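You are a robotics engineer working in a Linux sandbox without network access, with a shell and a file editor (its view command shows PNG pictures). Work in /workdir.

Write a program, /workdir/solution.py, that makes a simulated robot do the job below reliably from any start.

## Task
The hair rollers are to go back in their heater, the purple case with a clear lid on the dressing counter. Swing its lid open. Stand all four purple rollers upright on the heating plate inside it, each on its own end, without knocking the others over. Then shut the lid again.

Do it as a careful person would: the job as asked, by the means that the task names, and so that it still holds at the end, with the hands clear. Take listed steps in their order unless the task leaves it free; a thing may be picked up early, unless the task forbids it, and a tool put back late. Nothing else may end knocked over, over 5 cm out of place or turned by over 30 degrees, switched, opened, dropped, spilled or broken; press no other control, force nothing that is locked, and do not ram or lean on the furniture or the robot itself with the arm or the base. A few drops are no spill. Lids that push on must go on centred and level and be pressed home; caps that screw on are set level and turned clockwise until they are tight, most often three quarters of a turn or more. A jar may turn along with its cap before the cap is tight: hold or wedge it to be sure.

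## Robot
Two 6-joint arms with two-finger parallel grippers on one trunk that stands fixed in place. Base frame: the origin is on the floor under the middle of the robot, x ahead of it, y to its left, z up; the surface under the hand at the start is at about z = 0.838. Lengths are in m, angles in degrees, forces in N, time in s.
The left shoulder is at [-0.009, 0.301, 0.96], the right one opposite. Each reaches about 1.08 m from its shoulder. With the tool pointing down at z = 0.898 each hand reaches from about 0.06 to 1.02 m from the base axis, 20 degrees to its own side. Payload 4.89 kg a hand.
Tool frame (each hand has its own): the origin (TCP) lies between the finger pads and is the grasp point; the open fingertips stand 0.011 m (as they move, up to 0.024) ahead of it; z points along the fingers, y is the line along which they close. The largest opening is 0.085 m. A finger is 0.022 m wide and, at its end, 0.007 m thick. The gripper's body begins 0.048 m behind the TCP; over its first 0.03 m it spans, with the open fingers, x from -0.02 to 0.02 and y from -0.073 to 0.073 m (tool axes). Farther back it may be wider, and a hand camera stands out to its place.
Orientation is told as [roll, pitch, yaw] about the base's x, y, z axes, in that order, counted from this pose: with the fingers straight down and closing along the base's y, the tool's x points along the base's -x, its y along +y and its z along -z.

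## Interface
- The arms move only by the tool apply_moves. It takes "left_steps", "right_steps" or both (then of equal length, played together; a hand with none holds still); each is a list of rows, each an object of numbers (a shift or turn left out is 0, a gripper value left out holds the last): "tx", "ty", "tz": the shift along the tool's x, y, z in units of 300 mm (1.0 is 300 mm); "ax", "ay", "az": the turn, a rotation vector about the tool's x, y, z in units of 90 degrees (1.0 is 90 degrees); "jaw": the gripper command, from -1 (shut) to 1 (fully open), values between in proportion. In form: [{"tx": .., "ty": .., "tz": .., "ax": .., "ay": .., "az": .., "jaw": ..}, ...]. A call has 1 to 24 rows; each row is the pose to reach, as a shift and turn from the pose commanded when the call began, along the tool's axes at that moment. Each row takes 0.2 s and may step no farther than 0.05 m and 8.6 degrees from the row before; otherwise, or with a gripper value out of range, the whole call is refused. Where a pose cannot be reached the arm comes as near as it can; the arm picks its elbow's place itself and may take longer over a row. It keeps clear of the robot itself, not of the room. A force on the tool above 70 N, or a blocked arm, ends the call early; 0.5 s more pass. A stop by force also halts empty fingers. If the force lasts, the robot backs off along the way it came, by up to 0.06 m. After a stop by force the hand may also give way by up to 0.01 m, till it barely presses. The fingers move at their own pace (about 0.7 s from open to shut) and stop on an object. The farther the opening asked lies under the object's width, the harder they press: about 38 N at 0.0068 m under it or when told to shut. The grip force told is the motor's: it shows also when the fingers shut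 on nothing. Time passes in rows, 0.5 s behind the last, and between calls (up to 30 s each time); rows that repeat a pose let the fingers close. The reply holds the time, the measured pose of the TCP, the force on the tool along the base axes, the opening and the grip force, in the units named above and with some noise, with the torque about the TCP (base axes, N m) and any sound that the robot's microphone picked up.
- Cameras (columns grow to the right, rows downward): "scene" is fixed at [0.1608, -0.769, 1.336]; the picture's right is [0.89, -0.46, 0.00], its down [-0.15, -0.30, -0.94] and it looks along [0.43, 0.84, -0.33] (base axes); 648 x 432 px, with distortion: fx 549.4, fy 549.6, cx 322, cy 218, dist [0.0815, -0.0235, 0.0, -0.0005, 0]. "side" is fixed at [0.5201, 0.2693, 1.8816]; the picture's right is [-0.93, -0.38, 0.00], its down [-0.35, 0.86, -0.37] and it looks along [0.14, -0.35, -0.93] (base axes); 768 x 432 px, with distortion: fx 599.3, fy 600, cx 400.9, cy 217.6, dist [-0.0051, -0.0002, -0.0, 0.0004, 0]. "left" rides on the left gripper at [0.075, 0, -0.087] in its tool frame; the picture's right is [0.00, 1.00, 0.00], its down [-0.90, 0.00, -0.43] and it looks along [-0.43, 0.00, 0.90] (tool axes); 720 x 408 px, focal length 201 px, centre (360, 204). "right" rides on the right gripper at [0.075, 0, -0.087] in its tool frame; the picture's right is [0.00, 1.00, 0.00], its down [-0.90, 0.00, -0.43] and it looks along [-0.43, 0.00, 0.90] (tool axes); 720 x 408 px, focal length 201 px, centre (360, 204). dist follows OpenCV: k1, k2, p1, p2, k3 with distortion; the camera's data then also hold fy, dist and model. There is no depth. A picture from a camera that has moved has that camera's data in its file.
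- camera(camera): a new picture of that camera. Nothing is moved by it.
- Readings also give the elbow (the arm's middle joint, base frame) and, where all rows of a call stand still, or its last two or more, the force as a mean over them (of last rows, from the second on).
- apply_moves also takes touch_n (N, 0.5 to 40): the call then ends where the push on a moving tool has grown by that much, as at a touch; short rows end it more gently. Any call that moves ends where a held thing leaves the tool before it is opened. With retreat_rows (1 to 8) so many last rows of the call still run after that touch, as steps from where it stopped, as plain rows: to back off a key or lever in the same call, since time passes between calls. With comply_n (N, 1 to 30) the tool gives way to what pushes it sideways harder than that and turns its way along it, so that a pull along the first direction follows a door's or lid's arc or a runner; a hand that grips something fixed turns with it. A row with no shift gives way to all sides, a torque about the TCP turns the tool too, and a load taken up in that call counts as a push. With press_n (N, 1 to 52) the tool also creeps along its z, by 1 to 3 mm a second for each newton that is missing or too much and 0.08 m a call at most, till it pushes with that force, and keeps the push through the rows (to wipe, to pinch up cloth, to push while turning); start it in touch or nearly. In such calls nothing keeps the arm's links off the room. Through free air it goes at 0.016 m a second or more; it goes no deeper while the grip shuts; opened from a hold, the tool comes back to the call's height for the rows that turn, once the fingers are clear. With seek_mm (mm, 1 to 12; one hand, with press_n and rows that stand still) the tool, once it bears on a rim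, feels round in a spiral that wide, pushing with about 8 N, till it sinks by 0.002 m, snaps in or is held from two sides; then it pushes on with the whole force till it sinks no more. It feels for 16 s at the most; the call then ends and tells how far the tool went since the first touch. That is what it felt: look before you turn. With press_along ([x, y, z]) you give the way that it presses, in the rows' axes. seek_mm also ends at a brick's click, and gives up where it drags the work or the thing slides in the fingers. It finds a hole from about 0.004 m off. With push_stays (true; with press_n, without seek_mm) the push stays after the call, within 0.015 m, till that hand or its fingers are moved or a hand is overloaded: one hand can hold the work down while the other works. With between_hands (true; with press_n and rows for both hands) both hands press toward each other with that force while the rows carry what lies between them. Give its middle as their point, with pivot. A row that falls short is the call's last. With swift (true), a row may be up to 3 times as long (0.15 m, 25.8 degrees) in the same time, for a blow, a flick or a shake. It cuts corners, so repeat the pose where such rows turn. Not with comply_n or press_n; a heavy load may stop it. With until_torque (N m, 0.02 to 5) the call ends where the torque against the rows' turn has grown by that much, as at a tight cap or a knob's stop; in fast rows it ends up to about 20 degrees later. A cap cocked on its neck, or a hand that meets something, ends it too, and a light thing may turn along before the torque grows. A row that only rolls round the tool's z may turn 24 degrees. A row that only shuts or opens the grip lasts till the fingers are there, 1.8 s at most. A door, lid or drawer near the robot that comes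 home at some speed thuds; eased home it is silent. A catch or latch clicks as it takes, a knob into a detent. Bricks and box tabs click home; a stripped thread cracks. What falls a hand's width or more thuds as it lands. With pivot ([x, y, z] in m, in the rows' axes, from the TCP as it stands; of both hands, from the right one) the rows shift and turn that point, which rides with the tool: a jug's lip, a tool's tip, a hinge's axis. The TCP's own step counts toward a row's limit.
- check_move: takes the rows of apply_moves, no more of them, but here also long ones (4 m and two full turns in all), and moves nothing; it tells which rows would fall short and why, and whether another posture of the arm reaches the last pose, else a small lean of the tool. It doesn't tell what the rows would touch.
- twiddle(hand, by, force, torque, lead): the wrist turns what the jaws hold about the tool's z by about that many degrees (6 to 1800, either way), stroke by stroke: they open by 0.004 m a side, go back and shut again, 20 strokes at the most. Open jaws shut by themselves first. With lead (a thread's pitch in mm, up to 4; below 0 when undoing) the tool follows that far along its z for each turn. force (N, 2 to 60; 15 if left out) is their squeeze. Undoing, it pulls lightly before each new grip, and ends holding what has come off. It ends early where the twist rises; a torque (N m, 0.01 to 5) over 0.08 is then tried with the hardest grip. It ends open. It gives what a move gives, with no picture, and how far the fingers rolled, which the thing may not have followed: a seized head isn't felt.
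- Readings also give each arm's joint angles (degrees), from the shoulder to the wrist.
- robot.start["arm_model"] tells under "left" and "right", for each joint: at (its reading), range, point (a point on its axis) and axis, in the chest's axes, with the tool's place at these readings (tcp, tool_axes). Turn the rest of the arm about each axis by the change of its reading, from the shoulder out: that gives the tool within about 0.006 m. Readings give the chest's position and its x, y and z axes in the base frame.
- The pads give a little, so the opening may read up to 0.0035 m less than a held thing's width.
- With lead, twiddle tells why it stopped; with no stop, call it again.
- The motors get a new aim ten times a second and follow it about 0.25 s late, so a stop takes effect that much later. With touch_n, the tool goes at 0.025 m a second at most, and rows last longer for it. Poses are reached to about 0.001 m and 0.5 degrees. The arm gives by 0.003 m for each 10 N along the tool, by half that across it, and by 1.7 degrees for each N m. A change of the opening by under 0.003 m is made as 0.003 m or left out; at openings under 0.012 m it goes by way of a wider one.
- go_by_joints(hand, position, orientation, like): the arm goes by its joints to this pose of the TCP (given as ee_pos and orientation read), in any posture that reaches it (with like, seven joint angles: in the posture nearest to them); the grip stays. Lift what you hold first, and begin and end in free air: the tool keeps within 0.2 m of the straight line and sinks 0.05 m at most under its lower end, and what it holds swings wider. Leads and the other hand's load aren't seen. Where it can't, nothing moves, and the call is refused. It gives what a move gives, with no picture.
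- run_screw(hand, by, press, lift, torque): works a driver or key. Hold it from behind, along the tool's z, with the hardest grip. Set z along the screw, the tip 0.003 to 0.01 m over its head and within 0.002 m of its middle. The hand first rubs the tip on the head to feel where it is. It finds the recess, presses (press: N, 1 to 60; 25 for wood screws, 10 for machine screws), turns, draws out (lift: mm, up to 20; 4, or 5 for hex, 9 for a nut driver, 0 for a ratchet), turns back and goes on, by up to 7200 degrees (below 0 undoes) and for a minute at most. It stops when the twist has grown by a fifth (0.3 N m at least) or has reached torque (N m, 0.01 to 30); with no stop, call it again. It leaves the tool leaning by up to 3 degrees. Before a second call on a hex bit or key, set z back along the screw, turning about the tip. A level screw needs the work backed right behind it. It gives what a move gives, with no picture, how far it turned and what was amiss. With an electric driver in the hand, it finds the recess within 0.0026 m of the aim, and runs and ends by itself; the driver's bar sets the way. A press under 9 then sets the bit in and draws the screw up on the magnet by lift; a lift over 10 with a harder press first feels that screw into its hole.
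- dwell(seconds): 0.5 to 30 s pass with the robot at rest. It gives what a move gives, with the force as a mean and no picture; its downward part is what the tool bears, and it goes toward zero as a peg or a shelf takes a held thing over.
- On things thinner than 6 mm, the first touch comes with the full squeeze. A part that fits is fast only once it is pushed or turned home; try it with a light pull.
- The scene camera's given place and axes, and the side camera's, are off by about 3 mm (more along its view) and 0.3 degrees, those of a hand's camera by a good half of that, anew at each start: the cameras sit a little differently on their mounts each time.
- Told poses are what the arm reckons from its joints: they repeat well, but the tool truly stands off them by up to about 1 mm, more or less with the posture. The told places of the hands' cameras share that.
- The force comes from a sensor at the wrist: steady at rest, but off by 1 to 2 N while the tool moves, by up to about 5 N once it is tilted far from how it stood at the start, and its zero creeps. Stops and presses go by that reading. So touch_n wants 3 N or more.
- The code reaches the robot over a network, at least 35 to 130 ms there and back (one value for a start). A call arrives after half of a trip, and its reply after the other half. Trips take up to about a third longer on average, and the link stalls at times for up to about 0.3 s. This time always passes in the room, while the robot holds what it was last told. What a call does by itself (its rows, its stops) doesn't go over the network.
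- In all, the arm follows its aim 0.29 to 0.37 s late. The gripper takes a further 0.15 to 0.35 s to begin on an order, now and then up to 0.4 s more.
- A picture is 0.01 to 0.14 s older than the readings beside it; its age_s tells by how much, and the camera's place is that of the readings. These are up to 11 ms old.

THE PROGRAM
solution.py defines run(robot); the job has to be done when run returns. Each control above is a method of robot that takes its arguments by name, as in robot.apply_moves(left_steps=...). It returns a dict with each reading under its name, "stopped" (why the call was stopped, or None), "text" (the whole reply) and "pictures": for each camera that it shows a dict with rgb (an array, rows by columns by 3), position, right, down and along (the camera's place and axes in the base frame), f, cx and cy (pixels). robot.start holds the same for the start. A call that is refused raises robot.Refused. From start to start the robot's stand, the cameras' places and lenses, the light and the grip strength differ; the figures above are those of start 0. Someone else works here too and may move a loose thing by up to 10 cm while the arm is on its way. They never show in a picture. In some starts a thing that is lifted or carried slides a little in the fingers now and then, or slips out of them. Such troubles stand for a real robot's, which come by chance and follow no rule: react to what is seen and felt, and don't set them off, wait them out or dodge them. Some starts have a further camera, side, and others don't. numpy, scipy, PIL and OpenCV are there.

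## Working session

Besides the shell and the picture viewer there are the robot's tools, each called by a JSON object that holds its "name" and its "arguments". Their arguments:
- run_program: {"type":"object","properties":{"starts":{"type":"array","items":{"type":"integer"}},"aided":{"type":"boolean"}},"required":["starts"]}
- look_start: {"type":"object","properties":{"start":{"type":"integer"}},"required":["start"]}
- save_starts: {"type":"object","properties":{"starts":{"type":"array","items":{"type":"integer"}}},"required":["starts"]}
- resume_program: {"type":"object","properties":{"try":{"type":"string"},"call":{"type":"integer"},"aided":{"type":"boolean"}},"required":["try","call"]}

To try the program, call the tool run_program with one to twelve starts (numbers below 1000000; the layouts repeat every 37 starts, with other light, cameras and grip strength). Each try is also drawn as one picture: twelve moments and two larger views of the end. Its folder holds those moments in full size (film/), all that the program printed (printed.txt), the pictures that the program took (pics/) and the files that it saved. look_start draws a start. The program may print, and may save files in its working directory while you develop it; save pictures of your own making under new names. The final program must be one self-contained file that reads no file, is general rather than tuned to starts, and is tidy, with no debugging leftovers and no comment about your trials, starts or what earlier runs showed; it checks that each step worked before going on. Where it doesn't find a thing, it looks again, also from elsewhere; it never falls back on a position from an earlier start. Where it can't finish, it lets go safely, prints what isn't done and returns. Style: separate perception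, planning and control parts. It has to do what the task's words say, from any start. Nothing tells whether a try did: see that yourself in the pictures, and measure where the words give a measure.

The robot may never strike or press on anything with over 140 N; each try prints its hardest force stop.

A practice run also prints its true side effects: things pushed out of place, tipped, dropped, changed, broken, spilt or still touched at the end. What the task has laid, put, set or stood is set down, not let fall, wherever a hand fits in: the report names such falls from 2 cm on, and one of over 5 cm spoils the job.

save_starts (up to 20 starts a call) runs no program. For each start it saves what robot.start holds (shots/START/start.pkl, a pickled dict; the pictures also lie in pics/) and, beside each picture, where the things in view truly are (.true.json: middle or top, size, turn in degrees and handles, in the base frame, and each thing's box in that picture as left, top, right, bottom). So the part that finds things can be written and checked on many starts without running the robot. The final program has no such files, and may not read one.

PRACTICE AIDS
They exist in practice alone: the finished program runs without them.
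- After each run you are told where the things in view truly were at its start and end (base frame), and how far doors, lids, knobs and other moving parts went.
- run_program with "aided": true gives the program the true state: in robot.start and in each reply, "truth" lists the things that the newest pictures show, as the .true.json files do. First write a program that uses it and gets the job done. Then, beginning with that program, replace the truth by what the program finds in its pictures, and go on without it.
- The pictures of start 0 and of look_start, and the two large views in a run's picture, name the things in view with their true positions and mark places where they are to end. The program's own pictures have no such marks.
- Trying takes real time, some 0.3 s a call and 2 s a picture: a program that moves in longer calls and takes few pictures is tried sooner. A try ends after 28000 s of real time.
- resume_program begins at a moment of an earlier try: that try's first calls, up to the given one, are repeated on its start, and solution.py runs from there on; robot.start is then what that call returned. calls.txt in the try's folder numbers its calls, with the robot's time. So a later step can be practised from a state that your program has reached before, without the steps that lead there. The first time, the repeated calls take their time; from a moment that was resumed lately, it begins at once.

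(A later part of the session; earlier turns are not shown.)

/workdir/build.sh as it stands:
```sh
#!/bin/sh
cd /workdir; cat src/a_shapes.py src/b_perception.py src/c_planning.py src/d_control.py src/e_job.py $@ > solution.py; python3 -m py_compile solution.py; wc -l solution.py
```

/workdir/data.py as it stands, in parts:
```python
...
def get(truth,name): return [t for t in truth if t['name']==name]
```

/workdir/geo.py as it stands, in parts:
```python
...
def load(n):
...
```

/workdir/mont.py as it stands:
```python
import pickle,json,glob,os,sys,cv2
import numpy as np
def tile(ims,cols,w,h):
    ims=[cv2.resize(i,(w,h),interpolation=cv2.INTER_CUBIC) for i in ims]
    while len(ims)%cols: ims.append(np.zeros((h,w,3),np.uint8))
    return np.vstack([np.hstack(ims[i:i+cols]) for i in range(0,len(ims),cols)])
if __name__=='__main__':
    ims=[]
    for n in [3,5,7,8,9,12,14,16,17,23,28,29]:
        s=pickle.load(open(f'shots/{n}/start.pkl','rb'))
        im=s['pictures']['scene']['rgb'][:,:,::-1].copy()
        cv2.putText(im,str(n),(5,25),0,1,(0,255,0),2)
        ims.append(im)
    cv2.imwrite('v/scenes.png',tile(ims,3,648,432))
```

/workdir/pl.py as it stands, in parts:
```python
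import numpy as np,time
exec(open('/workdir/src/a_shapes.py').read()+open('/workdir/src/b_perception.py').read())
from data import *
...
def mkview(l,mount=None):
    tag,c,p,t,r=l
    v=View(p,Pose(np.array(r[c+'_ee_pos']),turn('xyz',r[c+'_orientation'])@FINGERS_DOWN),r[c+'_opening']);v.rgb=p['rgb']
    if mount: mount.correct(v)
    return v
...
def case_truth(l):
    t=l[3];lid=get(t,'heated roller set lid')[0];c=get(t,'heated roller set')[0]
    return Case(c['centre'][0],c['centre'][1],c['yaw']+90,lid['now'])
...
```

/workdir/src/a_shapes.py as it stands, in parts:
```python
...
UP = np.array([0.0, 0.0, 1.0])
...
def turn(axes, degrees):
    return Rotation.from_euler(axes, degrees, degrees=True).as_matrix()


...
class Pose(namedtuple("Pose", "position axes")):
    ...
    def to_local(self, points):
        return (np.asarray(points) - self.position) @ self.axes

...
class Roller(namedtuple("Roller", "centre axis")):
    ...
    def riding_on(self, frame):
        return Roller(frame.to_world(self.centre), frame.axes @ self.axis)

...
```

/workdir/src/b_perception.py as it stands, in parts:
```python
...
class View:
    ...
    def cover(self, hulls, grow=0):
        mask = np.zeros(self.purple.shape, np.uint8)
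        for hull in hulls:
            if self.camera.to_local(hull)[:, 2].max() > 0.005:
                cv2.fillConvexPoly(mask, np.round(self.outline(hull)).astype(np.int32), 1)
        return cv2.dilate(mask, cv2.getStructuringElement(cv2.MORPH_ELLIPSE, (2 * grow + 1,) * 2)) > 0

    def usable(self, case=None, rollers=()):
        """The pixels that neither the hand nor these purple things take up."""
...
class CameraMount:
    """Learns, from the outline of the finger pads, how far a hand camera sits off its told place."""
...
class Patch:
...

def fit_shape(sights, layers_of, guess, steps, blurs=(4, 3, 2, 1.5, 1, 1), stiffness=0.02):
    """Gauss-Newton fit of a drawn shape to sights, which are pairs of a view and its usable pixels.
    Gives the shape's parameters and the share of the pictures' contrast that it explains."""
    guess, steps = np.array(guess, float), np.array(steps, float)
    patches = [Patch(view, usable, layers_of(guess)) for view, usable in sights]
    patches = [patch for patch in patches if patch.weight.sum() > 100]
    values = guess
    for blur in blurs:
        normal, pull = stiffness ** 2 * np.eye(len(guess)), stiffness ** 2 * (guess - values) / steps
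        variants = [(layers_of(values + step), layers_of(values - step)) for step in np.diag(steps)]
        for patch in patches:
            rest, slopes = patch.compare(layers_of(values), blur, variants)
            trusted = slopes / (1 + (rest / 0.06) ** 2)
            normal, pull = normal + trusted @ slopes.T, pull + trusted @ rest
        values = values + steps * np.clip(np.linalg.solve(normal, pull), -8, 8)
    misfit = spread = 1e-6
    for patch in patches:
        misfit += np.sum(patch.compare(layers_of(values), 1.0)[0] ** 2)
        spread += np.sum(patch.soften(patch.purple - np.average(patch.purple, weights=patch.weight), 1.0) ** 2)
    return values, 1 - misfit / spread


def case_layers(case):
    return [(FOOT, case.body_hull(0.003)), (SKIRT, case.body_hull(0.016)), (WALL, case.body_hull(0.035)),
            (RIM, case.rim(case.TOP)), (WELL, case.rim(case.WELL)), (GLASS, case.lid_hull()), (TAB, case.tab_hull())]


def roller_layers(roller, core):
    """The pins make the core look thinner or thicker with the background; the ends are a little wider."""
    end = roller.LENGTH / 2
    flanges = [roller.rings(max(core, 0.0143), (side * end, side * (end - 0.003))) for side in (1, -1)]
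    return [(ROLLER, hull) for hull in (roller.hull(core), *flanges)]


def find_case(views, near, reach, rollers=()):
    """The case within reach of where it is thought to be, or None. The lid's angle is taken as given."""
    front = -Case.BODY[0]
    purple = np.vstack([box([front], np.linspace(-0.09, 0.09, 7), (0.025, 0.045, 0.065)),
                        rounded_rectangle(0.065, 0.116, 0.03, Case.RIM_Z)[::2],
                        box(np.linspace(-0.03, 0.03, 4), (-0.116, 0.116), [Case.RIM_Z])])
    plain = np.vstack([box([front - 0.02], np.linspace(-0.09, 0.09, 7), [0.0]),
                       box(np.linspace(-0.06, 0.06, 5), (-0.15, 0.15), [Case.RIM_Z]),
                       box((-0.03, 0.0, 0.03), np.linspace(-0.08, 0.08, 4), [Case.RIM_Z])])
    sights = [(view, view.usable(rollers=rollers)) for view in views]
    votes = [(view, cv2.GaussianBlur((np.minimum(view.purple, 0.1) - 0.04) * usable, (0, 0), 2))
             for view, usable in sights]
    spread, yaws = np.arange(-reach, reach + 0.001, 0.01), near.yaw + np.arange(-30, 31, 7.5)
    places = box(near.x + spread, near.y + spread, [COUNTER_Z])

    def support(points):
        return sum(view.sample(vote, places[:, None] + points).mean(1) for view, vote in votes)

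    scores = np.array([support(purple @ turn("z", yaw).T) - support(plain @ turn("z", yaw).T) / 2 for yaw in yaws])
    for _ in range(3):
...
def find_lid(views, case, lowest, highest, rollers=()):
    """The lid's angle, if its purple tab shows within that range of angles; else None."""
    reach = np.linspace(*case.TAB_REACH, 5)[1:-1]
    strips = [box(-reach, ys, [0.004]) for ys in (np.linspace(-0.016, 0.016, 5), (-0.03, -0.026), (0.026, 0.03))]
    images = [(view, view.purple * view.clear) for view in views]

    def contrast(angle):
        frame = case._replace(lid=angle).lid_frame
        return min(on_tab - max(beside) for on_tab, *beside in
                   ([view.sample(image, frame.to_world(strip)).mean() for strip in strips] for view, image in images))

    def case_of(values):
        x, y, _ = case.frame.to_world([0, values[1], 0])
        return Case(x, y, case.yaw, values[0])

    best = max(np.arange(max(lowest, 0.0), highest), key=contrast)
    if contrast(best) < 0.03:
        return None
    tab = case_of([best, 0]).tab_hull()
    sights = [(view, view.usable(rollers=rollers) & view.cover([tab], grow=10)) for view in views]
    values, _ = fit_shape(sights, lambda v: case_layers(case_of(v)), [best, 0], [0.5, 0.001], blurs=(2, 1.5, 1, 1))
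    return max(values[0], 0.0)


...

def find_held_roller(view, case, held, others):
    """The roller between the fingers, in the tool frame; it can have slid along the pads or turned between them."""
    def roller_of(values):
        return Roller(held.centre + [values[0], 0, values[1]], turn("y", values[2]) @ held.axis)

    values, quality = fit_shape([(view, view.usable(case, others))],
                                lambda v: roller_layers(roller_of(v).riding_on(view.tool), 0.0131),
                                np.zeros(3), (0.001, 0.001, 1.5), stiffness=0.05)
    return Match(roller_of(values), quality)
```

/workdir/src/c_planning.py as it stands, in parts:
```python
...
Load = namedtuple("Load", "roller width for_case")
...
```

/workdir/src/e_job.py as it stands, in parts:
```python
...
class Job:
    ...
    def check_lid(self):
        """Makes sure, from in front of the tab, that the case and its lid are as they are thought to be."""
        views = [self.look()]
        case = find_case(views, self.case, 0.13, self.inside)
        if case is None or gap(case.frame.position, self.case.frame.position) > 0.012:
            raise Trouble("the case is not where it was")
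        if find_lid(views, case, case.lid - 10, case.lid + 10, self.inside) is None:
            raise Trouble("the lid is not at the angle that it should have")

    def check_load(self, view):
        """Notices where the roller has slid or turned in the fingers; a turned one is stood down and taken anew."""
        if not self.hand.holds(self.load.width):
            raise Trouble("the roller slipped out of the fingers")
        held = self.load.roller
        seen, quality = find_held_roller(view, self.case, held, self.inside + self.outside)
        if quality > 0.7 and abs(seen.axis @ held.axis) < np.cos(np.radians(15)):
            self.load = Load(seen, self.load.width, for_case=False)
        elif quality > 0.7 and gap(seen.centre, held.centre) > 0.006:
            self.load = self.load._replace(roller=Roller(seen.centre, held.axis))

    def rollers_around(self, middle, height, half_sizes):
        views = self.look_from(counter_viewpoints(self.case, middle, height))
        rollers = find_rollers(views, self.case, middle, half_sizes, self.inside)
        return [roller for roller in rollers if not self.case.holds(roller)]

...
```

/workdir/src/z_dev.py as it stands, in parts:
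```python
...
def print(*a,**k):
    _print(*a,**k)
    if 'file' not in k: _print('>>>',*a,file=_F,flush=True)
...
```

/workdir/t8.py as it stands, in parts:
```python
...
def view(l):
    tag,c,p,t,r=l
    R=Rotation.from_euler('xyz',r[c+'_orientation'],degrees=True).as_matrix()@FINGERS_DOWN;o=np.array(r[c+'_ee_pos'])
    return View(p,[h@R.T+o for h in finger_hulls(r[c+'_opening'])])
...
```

```bash
cd /workdir && cat data.py | head -30; cat > t40.py <<'EOF'
from pl import *
import sys
def held_truth(l,v):
    rs=[x for x in l[3] if x['name']=='heated roller' and x['centre'][2]>0.95]
    if not rs: return None
    r=rs[0];return r
def fitq(v,case,held,others,stiff,blurs):
    def roller_of(values): return Roller(held.centre + [values[0], 0, values[1]], turn("y", values[2]) @ held.axis)
    s=[(v, v.usable(case, others))];L=lambda x: roller_layers(roller_of(x).riding_on(v.tool), 0.0131)
    val,q=fit_shape(s,L,np.zeros(3),(0.001,0.001,1.5),stiffness=stiff,blurs=blurs)
    _,q0=fit_shape(s,L,np.zeros(3),(0.001,0.001,1.5),blurs=())
    return val,q,q0
for r in sorted(glob.glob('runs/01[012]_*')):
    log=pickle.load(open(r+'/log.pkl','rb'));m=CameraMount()
    for l in log[:8]: mkview(l,m)
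    case=None
    for i,l in enumerate(log):
        t=l[3];c=get(t,'heated roller set')
        if c and get(t,'heated roller set lid'): case=case_truth(l)
        rd=l[4]
        if not(abs(rd[l[1]+'_opening']-0.03)<0.004 and abs(rd[l[1]+'_orientation'][1]+20)<2): continue
        v=mkview(l,m);h=held_truth(l,v)
        if not h: continue
        others=[Roller(np.array(x['centre']),UP) for x in t if x['name']=='heated roller' and x is not h and x['tilt']<1]
        held=Roller(np.array([0.0041,0,0.0193]),np.array([-0.342,0,-0.94]))
        out=[]
        for stiff,bl in((0.05,(4,3,2,1.5,1,1)),(0.02,(4,3,2,1.5,1,1,1,1,1))):
            val,q,q0=fitq(v,case,held,others,stiff,bl);out.append('%5.1f %5.1f %5.1f q%.2f r%.2f'%(val[0]*1e3,val[1]*1e3,val[2],q,(1-q)/(1-q0)))
        tr=(v.tool.to_local(h['centre'])-held.centre)*1e3
        print(r[5:],i,l[0][:4],'true %5.1f %5.1f t%2d |'%(tr[0],tr[2],h['tilt']),' | '.join(out))
EOF
python3 t40.py > t40.out; awk '$3=="pick"' t40.out | sort -k8,8 | head -70; echo; awk '$3=="put_"' t40.out | head -70
```

```text
import pickle,glob,numpy as np
RUNS=sorted(glob.glob('/workdir/runs/005_*')+glob.glob('/workdir/runs/006_*'),key=lambda s:int(s.split('start')[1]))
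def logs(sel=None):
    for r in RUNS:
        n=int(r.split('start')[1])
        if sel is None or n in sel: yield n,pickle.load(open(r+'/log.pkl','rb'))
def get(truth,name): return [t for t in truth if t['name']==name]
010_start0 10 pick true   0.1  -0.1 t 0 |   0.3  -1.2   2.4 q0.98 r0.60 |  -0.9  -0.5   5.4 q0.98 r0.58
010_start0 18 pick true   1.0  -0.2 t 0 |   0.3  -0.8   2.8 q0.98 r0.60 |   0.1  -0.7   3.5 q0.98 r0.59
010_start0 26 pick true   0.5  -0.3 t 0 |  -0.9   0.1   6.8 q0.89 r0.84 |  -1.9   0.7   9.9 q0.89 r0.82
010_start0 34 pick true   1.0   0.0 t 0 |   0.9  -0.1   1.6 q0.96 r0.66 |   0.5   0.2   2.6 q0.96 r0.66
010_start1 10 pick true   0.7   0.5 t 0 |   0.1  -0.6   1.3 q0.99 r0.85 |  -0.4  -0.1   2.7 q0.99 r0.84
010_start1 18 pick true  -0.1   0.4 t 0 |  -0.1  -0.9   0.8 q0.98 r0.65 |  -0.1  -0.9   0.7 q0.98 r0.65
010_start1 26 pick true   0.5   0.9 t 0 |   0.2   0.4   1.5 q0.94 r0.88 |  -0.5   1.0   3.4 q0.94 r0.87
010_start1 34 pick true   0.1  -0.6 t 0 |  -0.0   0.0  -0.3 q0.98 r0.99 |   0.1  -0.1  -0.6 q0.98 r0.99
010_start2 10 pick true  -0.2  -0.6 t 0 |   0.2  -0.3   0.6 q0.99 r0.88 |  -0.0  -0.1   1.2 q0.99 r0.93
010_start2 18 pick true  -0.8   0.3 t 0 |  -0.5   0.9   2.4 q0.98 r0.79 |  -1.3   1.5   4.5 q0.98 r0.77
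010_start2 26 pick true  -0.7   0.4 t 0 |   0.1   1.4   0.6 q0.91 r0.85 |  -1.8   2.9   5.4 q0.91 r0.84
010_start2 34 pick true  -2.0   1.0 t 0 |  -1.1   1.8  -0.5 q0.97 r0.84 |  -2.1   2.8   1.8 q0.97 r0.84
011_start600100 10 pick true  -0.8   0.4 t 0 |  -0.5   0.6   2.1 q0.97 r0.91 |  -1.5   1.3   4.9 q0.98 r0.87
011_start600100 17 pick true  -1.1   0.2 t 0 |  -0.6   1.2   2.4 q0.98 r0.65 |  -1.0   1.6   3.7 q0.98 r0.64
011_start600100 25 pick true  -0.8   1.0 t 0 |  -0.1   0.7   2.0 q0.98 r0.70 |  -0.5   1.0   3.1 q0.98 r0.70
011_start600100 33 pick true  -1.7   1.2 t 0 |  -0.8   1.8   1.4 q0.92 r0.90 |  -2.1   2.6   4.6 q0.92 r0.89
011_start600100 41 pick true  -0.6  -0.4 t 0 |  -2.6   2.4   6.5 q0.95 r0.78 |  -3.1   2.8   7.9 q0.95 r0.76
011_start600201 10 pick true  -0.5   0.2 t 0 |  -1.4   0.1   0.9 q0.98 r0.49 |  -1.7   0.4   1.5 q0.98 r0.49
011_start600201 18 pick true   0.3  -0.6 t 0 |  -0.4   0.0   0.2 q0.98 r0.88 |  -0.5   0.1   0.6 q0.98 r0.87
011_start600201 25 pick true  -0.5  -0.4 t 0 |  -0.9   0.4   1.0 q0.88 r0.99 |  -1.5   0.9   2.6 q0.88 r0.98
011_start600201 33 pick true   0.5  -0.4 t 0 |  -0.1   0.7   0.1 q0.96 r0.96 |  -0.3   0.8   0.6 q0.96 r0.96
011_start600201 50 pick true   0.4   0.2 t 0 |  -0.1  -0.9   2.3 q0.97 r0.90 |  -0.7  -0.4   3.9 q0.97 r0.89
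011_start600302 10 pick true  -1.0  -0.7 t 0 |  -0.2  -0.4   0.4 q0.99 r0.80 |  -1.1   0.3   2.2 q0.99 r0.81
011_start600302 18 pick true  -1.3   0.8 t 0 |  -0.4  -1.1  -0.1 q0.97 r0.68 |  -2.5   0.7   5.1 q0.97 r0.68
011_start600302 26 pick true  -0.2   0.2 t 0 |   0.1   1.1   2.0 q0.92 r0.82 |  -0.2   1.3   2.7 q0.92 r0.83
011_start600302 33 pick true  -0.5   0.7 t 0 |  -0.3   0.7  -0.3 q0.96 r0.97 |  -0.4   0.8  -0.1 q0.96 r0.97
011_start600400 10 pick true  -2.1   0.8 t 0 |  -2.1   1.9   2.1 q0.97 r0.78 |  -3.4   2.8   5.5 q0.97 r0.75
011_start600400 29 pick true  -1.4   0.7 t 0 |  -1.5   1.7   1.8 q0.97 r0.89 |  -3.1   2.8   6.3 q0.97 r0.84
011_start600400 37 pick true  -2.7   0.2 t 0 |  -2.7   3.0   4.7 q0.90 r0.93 |  -2.7   3.1   4.7 q0.90 r0.93
011_start600400 45 pick true  -1.3   0.6 t 0 |  -1.3   2.6   1.3 q0.94 r0.86 |  -4.7   5.2  10.0 q0.94 r0.77
011_start600400 62 pick true  -1.4   1.0 t 0 |  -1.6   0.9   2.5 q0.96 r0.90 |  -2.5   1.8   4.6 q0.97 r0.89
012_start600600 17 pick true  -0.8   0.7 t 0 |  -0.1  -0.2   0.3 q0.99 r0.96 |  -1.5   0.9   4.0 q0.99 r0.96
012_start600600 25 pick true  -1.8   0.4 t 0 |  -0.6  -1.3  -0.6 q0.97 r0.48 |  -1.4  -0.7   1.2 q0.97 r0.47
012_start600600 33 pick true   0.2  -1.1 t 0 |  -0.3   0.1   1.5 q0.92 r0.99 |  -1.5   0.9   4.6 q0.92 r0.98
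012_start600600 41 pick true  -0.5   0.1 t 0 |  -0.1   0.8   0.2 q0.98 r0.86 |  -0.5   1.2   1.3 q0.98 r0.86
012_start600605 10 pick true  -0.0   0.9 t 0 |   0.3   0.7   2.4 q0.98 r0.38 |  -0.4   1.2   4.3 q0.98 r0.37
012_start600605 25 pick true  -1.2   0.6 t 0 |  -1.3   1.0   3.0 q0.99 r0.91 |  -2.4   1.7   6.0 q0.99 r0.89
012_start600605 33 pick true  -1.2   0.6 t 0 |  -0.5   1.4   1.5 q0.94 r0.90 |  -1.2   1.9   3.1 q0.94 r0.89
012_start600605 41 pick true  -0.3   0.7 t 0 |  -0.8   2.1   3.7 q0.96 r0.67 |  -3.3   3.8  11.2 q0.97 r0.61
012_start600701 10 pick true  -1.1   0.5 t 0 |   0.0  -0.0   0.2 q0.98 r1.00 |  -0.2   0.2   0.8 q0.98 r0.97
012_start600701 18 pick true   1.9  11.8 t 0 |   4.0   7.4   1.8 q0.98 r0.08 |   2.0  13.5   2.7 q0.98 r0.06
012_start600701 26 pick true  -2.4   0.7 t 0 |  -1.6   2.4   1.9 q0.93 r0.89 |  -2.5   3.1   4.2 q0.93 r0.90
012_start600701 34 pick true  -1.1  -0.4 t 0 |   0.1   1.1  -0.7 q0.97 r0.84 |  -0.8   1.9   1.3 q0.97 r0.83
012_start600707 10 pick true   0.8   0.4 t 0 |   0.1  -0.2   0.8 q0.98 r0.97 |   0.1  -0.2   0.7 q0.98 r0.97
012_start600707 18 pick true   0.2  -0.7 t 0 |   0.2  -1.9   1.0 q0.97 r0.45 |   0.3  -2.0   0.8 q0.97 r0.45
012_start600707 26 pick true  -0.1  -0.3 t 0 |  -0.9   0.2   1.5 q0.92 r0.97 |  -1.4   0.4   2.9 q0.92 r0.96
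012_start600707 34 pick true   9.7   0.7 t 0 |   8.4   2.6   0.8 q0.89 r0.21 |   9.5   1.6  -1.5 q0.89 r0.20
012_start600800 15 pick true  -0.7   0.7 t 0 |  -0.0  -0.1   1.1 q0.99 r0.94 |  -0.1  -0.0   1.4 q0.99 r0.94
012_start600800 23 pick true  -0.6  -0.0 t 0 |   0.3  -0.7   0.3 q0.99 r0.86 |   0.6  -0.9  -0.2 q0.99 r0.86
012_start600800 31 pick true  -0.5  -0.6 t 0 |   0.5  -0.5   1.6 q0.97 r0.80 |   0.4  -0.4   2.0 q0.97 r0.80
012_start600800 39 pick true   0.1  -0.1 t 0 |   0.6   0.3   1.7 q0.97 r0.61 |   0.8   0.1   1.4 q0.97 r0.61
012_start600803 15 pick true   1.4   1.0 t 0 |   1.0   0.0   1.4 q0.98 r0.36 |   0.9   0.1   1.6 q0.98 r0.36
012_start600803 23 pick true   0.7   0.3 t 0 |   1.5  -0.4  -2.2 q0.94 r0.87 |   1.2  -0.1  -1.6 q0.94 r0.87
012_start600803 31 pick true  -0.5   0.3 t 0 |  -0.2  -0.2  -0.6 q0.90 r0.97 |   0.8  -1.1  -2.8 q0.90 r0.97
012_start600803 39 pick true  -0.1   0.2 t 0 |  -0.6  -0.7   1.7 q0.98 r0.89 |  -1.4  -0.2   3.7 q0.98 r0.88
012_start601002 15 pick true  -0.6  -0.7 t 0 |  -0.7   0.5   1.3 q0.99 r0.98 |  -0.9   0.7   1.8 q0.99 r0.97
012_start601002 23 pick true  -0.9   0.4 t 0 |  -0.7   0.7   1.5 q0.99 r0.96 |  -1.1   0.9   2.5 q0.99 r0.95
012_start601002 31 pick true  -0.7  -0.4 t 0 |  -0.2   1.0   0.5 q0.92 r0.94 |  -0.7   1.4   1.6 q0.92 r0.95
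012_start601002 39 pick true  -0.9   0.2 t 0 |  -0.1   1.2  -1.0 q0.98 r0.77 |  -0.9   1.9   0.8 q0.98 r0.77
012_start601005 10 pick true  -1.5  -0.2 t 0 |  -1.1   0.2   2.1 q0.98 r0.81 |  -2.0   0.9   4.5 q0.98 r0.80
012_start601005 18 pick true  -1.0  -0.3 t 0 |  -0.7   0.2   2.1 q0.98 r0.92 |  -1.6   0.9   4.6 q0.98 r0.90
012_start601005 26 pick true  -0.2   0.9 t 0 |  -0.3   2.0   0.9 q0.92 r0.79 |  -1.8   3.2   4.8 q0.92 r0.79
012_start601005 34 pick true  -1.2   0.2 t 0 |  -1.2   1.7   2.2 q0.95 r0.94 |  -2.8   2.9   6.4 q0.95 r0.93
011_start600302 59 pick true   1.2   4.0 t180 |   2.0   2.2   1.2 q0.99 r0.13 |   1.7   3.9   0.8 q0.99 r0.12
011_start600400 22 pick true  12.9   9.5 t45 |  14.1   4.0   3.7 q0.63 r0.43 |  13.8   0.4  10.9 q0.56 r0.51
012_start600600 10 pick true   3.9  -3.1 t30 |   6.2  -4.6  17.6 q0.97 r0.07 |   4.9  -3.6  24.8 q0.98 r0.05
012_start600605 18 pick true  -6.8  -0.3 t30 |  -9.4   3.9 -24.7 q0.98 r0.04 |  -9.5   3.6 -26.2 q0.99 r0.02

010_start0 11 put_ true   0.5   0.3 t 1 |   1.1  -1.4   3.2 q0.73 r0.94 |   0.5  -1.0   4.6 q0.73 r0.94
010_start0 19 put_ true   1.3   0.2 t 1 |   2.4  -1.7   2.6 q0.69 r0.93 |  -6.2   5.1  32.1 q0.71 r0.87
010_start0 27 put_ true   1.0  -0.7 t 0 |   0.9  -1.7   5.2 q0.72 r0.88 |  -2.0  -0.2  13.8 q0.73 r0.86
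010_start0 35 put_ true   0.7   0.1 t 0 |   1.5  -1.5   3.6 q0.63 r0.96 |  -2.3   0.7  13.4 q0.63 r0.94
010_start1 11 put_ true   0.6  -0.1 t 1 |   3.9  -2.8  -2.1 q0.84 r0.87 |   6.7  -5.5  -6.9 q0.84 r0.85
010_start1 19 put_ true  -0.3  -0.6 t 0 |   3.6  -3.2  -1.6 q0.80 r0.91 |   7.6  -7.2  -8.8 q0.80 r0.88
010_start1 27 put_ true   0.5   0.2 t 0 |   3.0  -1.9   0.2 q0.81 r0.87 |   6.4  -5.1  -5.7 q0.82 r0.85
010_start1 35 put_ true   0.2  -0.5 t 0 |   1.7  -2.1   2.4 q0.76 r0.93 |   3.7  -3.7  -0.4 q0.76 r0.92
010_start2 11 put_ true  -0.4  -1.0 t 0 |   3.6  -2.2  -1.1 q0.82 r0.87 |   7.1  -5.5  -7.5 q0.82 r0.85
010_start2 19 put_ true  -0.3   0.8 t 0 |   4.0  -1.5  -1.7 q0.80 r0.78 |   6.8  -4.3  -6.8 q0.81 r0.77
010_start2 27 put_ true   0.1  -0.3 t 0 |   3.3  -1.7   0.6 q0.79 r0.86 |   9.0  -7.3  -9.6 q0.80 r0.82
010_start2 35 put_ true  -1.1   0.9 t 0 |   2.2  -0.7   1.5 q0.76 r0.87 |   5.0  -3.1  -2.7 q0.76 r0.86
011_start600100 18 put_ true  -1.0   0.8 t 0 |  -2.0   2.7  10.0 q0.83 r0.73 |  -3.1   3.0  14.0 q0.83 r0.72
011_start600100 26 put_ true  -1.2  -0.1 t 0 |  -2.4   2.2   9.8 q0.78 r0.87 |  -4.3   2.9  15.6 q0.79 r0.85
011_start600100 34 put_ true  -1.8   0.4 t 0 |  -2.4   2.0   9.2 q0.76 r0.88 |  -3.4   2.4  12.5 q0.76 r0.87
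011_start600100 42 put_ true  -1.5  -0.3 t 0 |  -2.1   1.5   8.4 q0.76 r0.91 |  -3.1   1.8  11.8 q0.76 r0.90
011_start600201 11 put_ true  -0.4  -0.3 t 0 |   2.4  -2.3  -2.4 q0.81 r0.95 |   8.3  -7.8 -12.6 q0.82 r0.92
011_start600201 26 put_ true  -0.3  -0.0 t 1 |   2.2  -1.2  -0.9 q0.79 r0.90 |   8.6  -7.1 -12.4 q0.80 r0.87
011_start600201 34 put_ true   0.8  -0.9 t 0 |   2.2  -1.4   0.8 q0.74 r0.90 |   8.2  -6.7  -9.9 q0.75 r0.88
011_start600201 51 put_ true  -0.3  -0.2 t 1 |   1.7  -0.8   1.7 q0.70 r0.95 |   2.3  -1.4   1.2 q0.70 r0.95
011_start600302 11 put_ true  -0.7  -0.3 t 0 |   3.2  -2.7  -1.9 q0.76 r0.95 |   6.4  -5.8  -7.3 q0.76 r0.93
011_start600302 19 put_ true  -0.9   0.8 t 1 |   2.3  -1.8  -2.6 q0.76 r0.97 |   5.5  -4.9  -7.9 q0.76 r0.95
011_start600302 34 put_ true  -0.9   0.4 t 0 |   1.9  -0.9   1.1 q0.71 r0.94 |   6.8  -5.5  -7.6 q0.71 r0.92
011_start600302 60 put_ true   1.4   4.1 t180 |   4.3   1.9   0.1 q0.73 r0.52 |   6.7  -0.4  -2.7 q0.73 r0.52
011_start600400 11 put_ true  -1.4   0.4 t 0 |   3.6  -1.2  -3.0 q0.78 r0.83 |   6.8  -4.4  -8.7 q0.78 r0.82
011_start600400 30 put_ true  -2.1   0.6 t 0 |   2.9  -0.7  -1.5 q0.77 r0.86 |   5.7  -3.3  -6.7 q0.77 r0.85
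011_start600400 38 put_ true  -1.7   0.5 t 0 |   3.4  -1.7  -2.8 q0.75 r0.90 |   6.5  -4.8  -8.5 q0.75 r0.88
011_start600400 46 put_ true  -0.6   0.4 t 0 |   3.8  -0.8  -1.3 q0.73 r0.76 |   7.5  -4.3  -7.3 q0.74 r0.75
011_start600400 63 put_ true  -2.1   0.5 t 0 |   2.5  -0.6   0.2 q0.67 r0.88 |   6.7  -4.4  -5.9 q0.67 r0.88
012_start600600 18 put_ true  -0.8   0.8 t 0 |   2.1  -1.1   0.8 q0.81 r0.94 |   6.3  -4.9  -7.6 q0.81 r0.92
012_start600600 26 put_ true  -1.2   0.2 t 0 |   1.1  -1.4   0.8 q0.78 r0.96 |   5.6  -5.3  -7.9 q0.79 r0.94
012_start600600 34 put_ true   0.3  -0.4 t 0 |   3.3  -2.7  -1.2 q0.78 r0.92 |   8.1  -7.0  -9.1 q0.79 r0.89
012_start600600 42 put_ true  -0.3   1.1 t 0 |   1.7  -0.8   1.0 q0.75 r0.96 |   4.3  -3.0  -3.4 q0.75 r0.95
012_start600605 11 put_ true  -0.2   0.8 t 1 |   4.3  -2.0  -1.5 q0.85 r0.76 |   5.9  -3.5  -3.8 q0.85 r0.75
012_start600605 26 put_ true  -0.9   0.7 t 0 |   2.5  -1.7  -1.8 q0.83 r0.93 |   5.6  -4.6  -7.3 q0.83 r0.92
012_start600605 34 put_ true  -0.6   0.3 t 0 |   2.9  -1.5   0.0 q0.80 r0.87 |   6.8  -5.2  -6.5 q0.81 r0.85
012_start600605 42 put_ true   0.2   0.3 t 0 |   2.4  -0.8   1.4 q0.80 r0.84 |   5.5  -3.6  -3.5 q0.80 r0.84
012_start600701 11 put_ true  -1.9   0.1 t 0 |   3.3  -2.3  -2.8 q0.84 r0.92 |   7.3  -6.1 -10.0 q0.85 r0.90
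012_start600701 19 put_ true   2.6  12.2 t 0 |   8.6   7.0  -1.9 q0.83 r0.27 |   9.3   6.2  -3.5 q0.83 r0.27
012_start600701 27 put_ true  -2.1   1.0 t 1 |   2.1  -1.0  -1.3 q0.83 r0.92 |   8.2  -6.9 -11.7 q0.84 r0.88
012_start600701 35 put_ true  -1.2   0.1 t 0 |   1.5  -0.1   0.5 q0.78 r0.89 |   3.2  -1.5  -2.4 q0.79 r0.88
012_start600707 11 put_ true   0.8   0.5 t 0 |  -1.3   1.0   9.5 q0.79 r0.83 |  -2.6   0.8  16.3 q0.80 r0.81
012_start600707 19 put_ true   0.4  -0.1 t 0 |  -1.4  -0.2   9.6 q0.78 r0.88 |  -4.7   2.6  28.7 q0.79 r0.82
012_start600707 27 put_ true  -0.1   0.0 t 0 |  -1.4  -0.2   8.6 q0.78 r0.89 |  -2.1  -0.2  11.7 q0.78 r0.88
012_start600707 35 put_ true  10.0   1.4 t 0 |   8.5   3.4  -1.3 q0.55 r0.57 |  12.9  -2.0  30.7 q0.56 r0.55
012_start600800 16 put_ true  -0.9   0.9 t 0 |   1.2  -0.2   1.1 q0.85 r0.90 |   4.1  -2.7  -4.5 q0.85 r0.89
012_start600800 24 put_ true  -0.7   0.4 t 1 |   0.9  -0.5   0.8 q0.82 r0.96 |   2.7  -1.9  -2.3 q0.82 r0.95
012_start600800 32 put_ true  -0.1  -0.3 t 0 |   2.4  -1.3   1.0 q0.78 r0.88 |   5.6  -3.9  -4.2 q0.79 r0.87
012_start600800 40 put_ true  -0.5  -0.5 t 0 |   1.7  -0.8   2.1 q0.78 r0.90 |   1.9  -1.1   1.9 q0.78 r0.90
012_start600803 16 put_ true   0.8   0.3 t 0 |   3.6  -1.2  -1.7 q0.87 r0.69 |   6.2  -3.6  -6.5 q0.87 r0.68
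012_start600803 24 put_ true   0.0   0.3 t 1 |   2.9  -1.6  -2.2 q0.83 r0.88 |   5.4  -4.0  -6.6 q0.83 r0.87
012_start600803 32 put_ true  -0.8   0.3 t 0 |   0.3  -0.6   1.0 q0.80 r0.98 |   3.3  -3.2  -5.0 q0.81 r0.96
012_start600803 40 put_ true  -0.2   0.0 t 0 |   0.8  -0.5   1.7 q0.80 r0.97 |   0.6  -0.4   2.2 q0.80 r0.97
012_start601002 16 put_ true  -0.4  -0.5 t 0 |   2.1  -1.7  -2.1 q0.87 r0.95 |   5.0  -4.4  -7.2 q0.88 r0.93
012_start601002 24 put_ true  -0.3   0.2 t 0 |   2.4  -0.7  -1.4 q0.84 r0.83 |   5.3  -3.3  -6.5 q0.84 r0.82
012_start601002 32 put_ true   0.1  -0.1 t 0 |   2.7  -1.2  -0.7 q0.82 r0.85 |   6.6  -4.8  -7.6 q0.83 r0.83
012_start601002 40 put_ true  -0.7   0.2 t 0 |   1.5  -0.8  -0.6 q0.81 r0.97 |   3.1  -2.2  -3.2 q0.81 r0.97
012_start601005 11 put_ true  -0.7  -0.1 t 0 |   2.8  -1.7  -1.5 q0.78 r0.94 |   6.0  -4.8  -7.6 q0.79 r0.93
012_start601005 19 put_ true  -0.5  -0.4 t 0 |   3.4  -2.2  -0.1 q0.76 r0.90 |   8.2  -6.8  -9.2 q0.77 r0.88
012_start601005 27 put_ true  -0.3   0.8 t 0 |   2.6  -0.9   1.2 q0.74 r0.87 |   7.2  -5.3  -6.9 q0.75 r0.85
012_start601005 35 put_ true  -0.5   0.1 t 0 |   1.6  -1.1   1.1 q0.72 r0.97 |   3.4  -2.6  -1.3 q0.72 r0.97
```

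```bash
cd /workdir && python3 - <<'EOF'
p='src/b_perception.py'; s=open(p).read()
old=s[s.index("def find_held_roller"):]
new='''def find_held_roller(view, case, held, others):
    """The held roller in the tool frame: as it was, unless the picture clearly shows that it has slid or turned."""
    def roller_of(values):
        return Roller(held.centre + [values[0], 0, values[1]], turn("y", values[2]) @ held.axis)

    def fit(blurs):
        return fit_shape([(view, view.usable(case, others))],
                         lambda v: roller_layers(roller_of(v).riding_on(view.tool), 0.0131),
                         np.zeros(3), (0.001, 0.001, 1.5), blurs)

    (values, quality), (_, quality_as_it_was) = fit((4, 3, 2, 1.5, 1, 1, 1, 1)), fit(())
    return roller_of(values) if quality > 0.7 and 1 - quality < 0.3 * (1 - quality_as_it_was) else held


'''
s=s.replace(old,new)
s=s.replace('''    images = [(view, view.purple * view.clear) for view in views]
''','''    sights = [(view, view.usable(rollers=rollers)) for view in views]
    images = [(view, view.purple * usable) for view, usable in sights]
''').replace('''    sights = [(view, view.usable(rollers=rollers) & view.cover([tab], grow=10)) for view in views]
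    values, _ = fit_shape(sights, lambda v: case_layers(case_of(v)), [best, 0], [0.5, 0.001], blurs=(2, 1.5, 1, 1))
''','''    values, _ = fit_shape([(view, usable & view.cover([tab], grow=10)) for view, usable in sights],
                          lambda v: case_layers(case_of(v)), [best, 0], [0.5, 0.001], blurs=(2, 1.5, 1, 1))
''')
s=s.replace("blurs=(4, 3, 2, 1.5, 1, 1), stiffness=0.02):","blurs=(4, 3, 2, 1.5, 1, 1)):").replace("    values = guess\n    for blur in blurs:\n        normal, pull = stiffness ** 2 * np.eye(len(guess)), stiffness ** 2 * (guess - values) / steps","    values, stiffness = guess, 4e-4\n    for blur in blurs:\n        normal, pull = stiffness * np.eye(len(guess)), stiffness * (guess - values) / steps")
open(p,'w').write(s)
p='src/e_job.py'; s=open(p).read()
old=s[s.index("        seen, quality = find_held"):s.index("    def rollers_around")]
new='''        seen = find_held_roller(view, self.case, held, self.inside + self.outside)
        if abs(seen.axis @ held.axis) < np.cos(np.radians(15)):
            self.load = Load(seen, self.load.width, for_case=False)
        else:
            self.load = self.load._replace(roller=Roller(seen.centre, held.axis))

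'''
s=s.replace(old,new)
open(p,'w').write(s)
EOF
grep -n "stiffness" src/*.py; ./build.sh src/z_dev.py src/z_fault.py
cat > t41.py <<'EOF'
from pl import *
for r in sorted(glob.glob('runs/012_start6010*')+glob.glob('runs/012_start6008*')+glob.glob('runs/010*')):
    log=pickle.load(open(r+'/log.pkl','rb'));m=CameraMount()
    for l in log[:8]: mkview(l,m)
    for i,l in enumerate(log):
        t=l[3]
        if not(get(t,'heated roller set') and get(t,'heated roller set lid')): continue
        case=case_truth(l);ins=[Roller(np.array(x['centre']),UP) for x in t if x['name']=='heated roller' and 0.9<x['centre'][2]<0.91]
        if l[0]=='survey_case' and log[i-1][0]=='survey_case' and i and (len(ins) in(0,4)):
            print(r[5:],i,'survey',case.lid,len(ins),find_lid([mkview(log[i-1],m),mkview(l,m)],case,0,45,ins))
        if l[0].endswith('check_lid'):
            v=[mkview(l,m)];print(r[5:],i,'   check',case.lid,len(ins),[None if a is None else round(a,1) for a in (find_lid(v,case,b-10,b+10,ins) for b in (case.lid,33,case.lid-25) if b>-9)])
EOF
python3 t41.py
```

```text
src/b_perception.py:155:    values, stiffness = guess, 4e-4
src/b_perception.py:157:        normal, pull = stiffness * np.eye(len(guess)), stiffness * (guess - values) / steps
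1280 solution.py
010_start0 1 survey -0.0 0 0.26979372149979663
010_start0 2    check -0.0 0 [np.float64(0.9), None]
010_start0 3    check 99.9 0 [np.float64(103.6), None, None]
010_start0 5 survey 99.9 0 None
010_start0 37 survey 100.2 4 None
010_start0 38    check 100.2 4 [np.float64(103.3), None, None]
010_start0 39    check 1.0 4 [None, None]
010_start0 41 survey -0.0 4 0.0
010_start1 1 survey -0.0 0 0.13424466795970216
010_start1 2    check -0.0 0 [np.float64(0.6), None]
010_start1 3    check 99.7 0 [np.float64(100.0), None, None]
010_start1 5 survey 99.7 0 None
010_start1 37 survey 99.9 4 None
010_start1 38    check 99.9 4 [np.float64(99.7), np.float64(33.5), None]
010_start1 39    check 1.5 4 [None, None]
010_start1 41 survey -0.0 4 0.10738903315250375
010_start2 1 survey -0.0 0 0.0
010_start2 2    check -0.0 0 [np.float64(0.1), None]
010_start2 3    check 99.3 0 [np.float64(98.3), None, None]
010_start2 5 survey 99.3 0 None
010_start2 37 survey 99.6 4 None
010_start2 38    check 99.6 4 [np.float64(98.9), None, None]
010_start2 39    check 0.8 4 [None, None]
010_start2 41 survey -0.0 4 0.009866108519734886
012_start600800 1 survey -0.0 0 0.0
012_start600800 2    check 0.4 0 [np.float64(0.5), None]
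012_start600800 4 survey 0.4 0 0.12202717045839884
012_start600800 5 survey 0.4 0 0.0
012_start600800 6 survey 0.4 0 0.0
012_start600800 7    check 0.4 0 [np.float64(0.5), None]
012_start600800 8    check 98.4 0 [np.float64(96.8), None, None]
012_start600800 10 survey 98.4 0 None
012_start600800 42 survey 98.6 4 None
012_start600800 43    check 98.6 4 [np.float64(96.9), None, None]
012_start600800 44    check 0.5 4 [None, None]
012_start600800 46 survey -0.0 4 0.0
012_start600803 1 survey -0.0 0 0.0
012_start600803 2    check 0.4 0 [np.float64(0.3), None]
012_start600803 4 survey 0.4 0 0.0
012_start600803 5 survey 0.4 0 0.0
012_start600803 6 survey 0.4 0 0.0536595434796744
012_start600803 7    check 0.4 0 [np.float64(0.7), None]
012_start600803 8    check 97.7 0 [np.float64(99.1), None, None]
012_start600803 10 survey 97.7 0 None
012_start600803 42 survey 98.0 4 None
012_start600803 43    check 98.0 4 [np.float64(100.0), None, None]
012_start600803 44    check 0.0 4 [None, None]
012_start600803 46 survey -0.0 4 0.0
012_start601002 1 survey -0.0 0 0.0
012_start601002 2    check -0.0 0 [np.float64(0.2), None]
012_start601002 4 survey 45.8 0 None
012_start601002 7    check 45.8 0 [np.float64(45.8), None, None]
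012_start601002 8    check 100.0 0 [np.float64(98.9), None, None]
012_start601002 10 survey 100.0 0 None
012_start601002 42 survey 100.3 4 None
012_start601002 43    check 100.3 4 [np.float64(97.9), None, None]
012_start601002 44    check 1.7 4 [None, None]
012_start601002 46 survey -0.0 4 0.0
012_start601005 1 survey -0.0 0 0.0
012_start601005 2    check -0.0 0 [np.float64(0.4), None]
012_start601005 3    check 99.4 0 [np.float64(98.3), None, None]
012_start601005 5 survey 99.4 0 None
012_start601005 37 survey 99.7 4 None
012_start601005 38    check 99.7 4 [np.float64(100.3), None, None]
012_start601005 40 survey 64.7 4 None
012_start601005 41    check 64.7 4 [np.float64(64.6), None, None]
012_start601005 43 survey 64.7 4 None
012_start601005 44    check 64.7 4 [np.float64(64.9), None, None]
012_start601005 46 survey 64.7 4 None
012_start601005 49    check 64.7 4 [np.float64(64.9), None, None]
012_start601005 50    check 0.1 4 [None, None]
012_start601005 52 survey -0.0 4 0.0
```

```bash
cd /workdir && sed -i 's/find_lid(views, case, case.lid - 10, case.lid + 10, self.inside) is None/find_lid(views, case, case.lid - 10, case.lid + 10) is None/' src/e_job.py && ./build.sh src/z_dev.py src/z_fault.py
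cat > fin.sh <<'EOF'
#!/bin/sh
# last true state of each run
for d in "$@"; do echo "$d $(grep TRUE $d/trace.txt | tail -1 | sed 's/.*TRUE//')"; done
EOF
chmod +x fin.sh; ./fin.sh runs/011* runs/012*
```

```text
1280 solution.py
runs/011_start600100  L-0.0 R[0.777, -0.041, 0.905]t0 R[0.823, -0.083, 0.905]t0 R[0.824, 0.001, 0.905]t0 R[0.776, 0.043, 0.905]t0 C[0.8, -0.021]y0
runs/011_start600201  L-0.0 R[0.876, 0.051, 0.905]t0 R[0.829, 0.092, 0.905]t0 R[0.876, -0.034, 0.905]t0 R[0.829, 0.008, 0.905]t0 C[0.853, 0.029]y0
runs/011_start600302  L-0.0 R[0.83, 0.046, 0.905]t180y-136.0 R[0.875, -0.081, 0.905]t0 R[0.878, 0.003, 0.905]t0 R[0.827, -0.039, 0.905]t0 C[0.853, -0.018]y-1
runs/011_start600400  L-0.0 R[0.875, 0.052, 0.905]t0 R[0.826, 0.094, 0.905]t0 R[0.874, -0.032, 0.905]t0 R[0.827, 0.01, 0.905]t0 C[0.851, 0.031]y0
runs/012_start600600  L-0.0 R[0.827, -0.089, 0.905]t0 R[0.875, -0.132, 0.905]t0 R[0.876, -0.048, 0.905]t0 R[0.828, -0.006, 0.905]t0 C[0.852, -0.07]y0
runs/012_start600605  L-0.0 R[0.828, 0.007, 0.905]t0 R[0.875, 0.051, 0.905]t0 R[0.875, -0.034, 0.905]t0 R[0.826, 0.092, 0.905]t0 C[0.852, 0.029]y0
runs/012_start600701  L-0.0 R[0.827, -0.043, 0.905]t0 R[0.877, 0.0, 0.905]t0 R[0.875, -0.085, 0.905]t0 R[0.827, 0.042, 0.905]t0 C[0.852, -0.021]y0
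runs/012_start600707  L-0.0 R[0.829, -0.09, 0.905]t0 R[0.877, -0.047, 0.905]t0 R[0.877, -0.132, 0.905]t0 R[0.829, -0.006, 0.905]t0 C[0.853, -0.069]y0
runs/012_start600800  L-0.0 R[0.877, 0.047, 0.905]t0 R[0.87, -0.037, 0.905]t0 R[0.826, 0.009, 0.905]t0 R[0.832, 0.093, 0.905]t0 C[0.852, 0.028]y-5
runs/012_start600803  L-0.0 R[0.739, -0.096, 0.905]t0 R[0.774, -0.041, 0.905]t0 R[0.795, -0.123, 0.905]t0 R[0.716, -0.015, 0.905]t0 C[0.757, -0.069]y16
runs/012_start601002  L-0.0 R[0.777, -0.042, 0.905]t0 R[0.824, 0.0, 0.905]t0 R[0.825, -0.084, 0.905]t0 R[0.776, 0.041, 0.905]t0 C[0.801, -0.021]y1
runs/012_start601005  L-0.0 R[0.825, -0.044, 0.905]t0 R[0.874, -0.002, 0.905]t0 R[0.873, -0.086, 0.905]t0 R[0.825, 0.04, 0.905]t0 C[0.85, -0.022]y0
```

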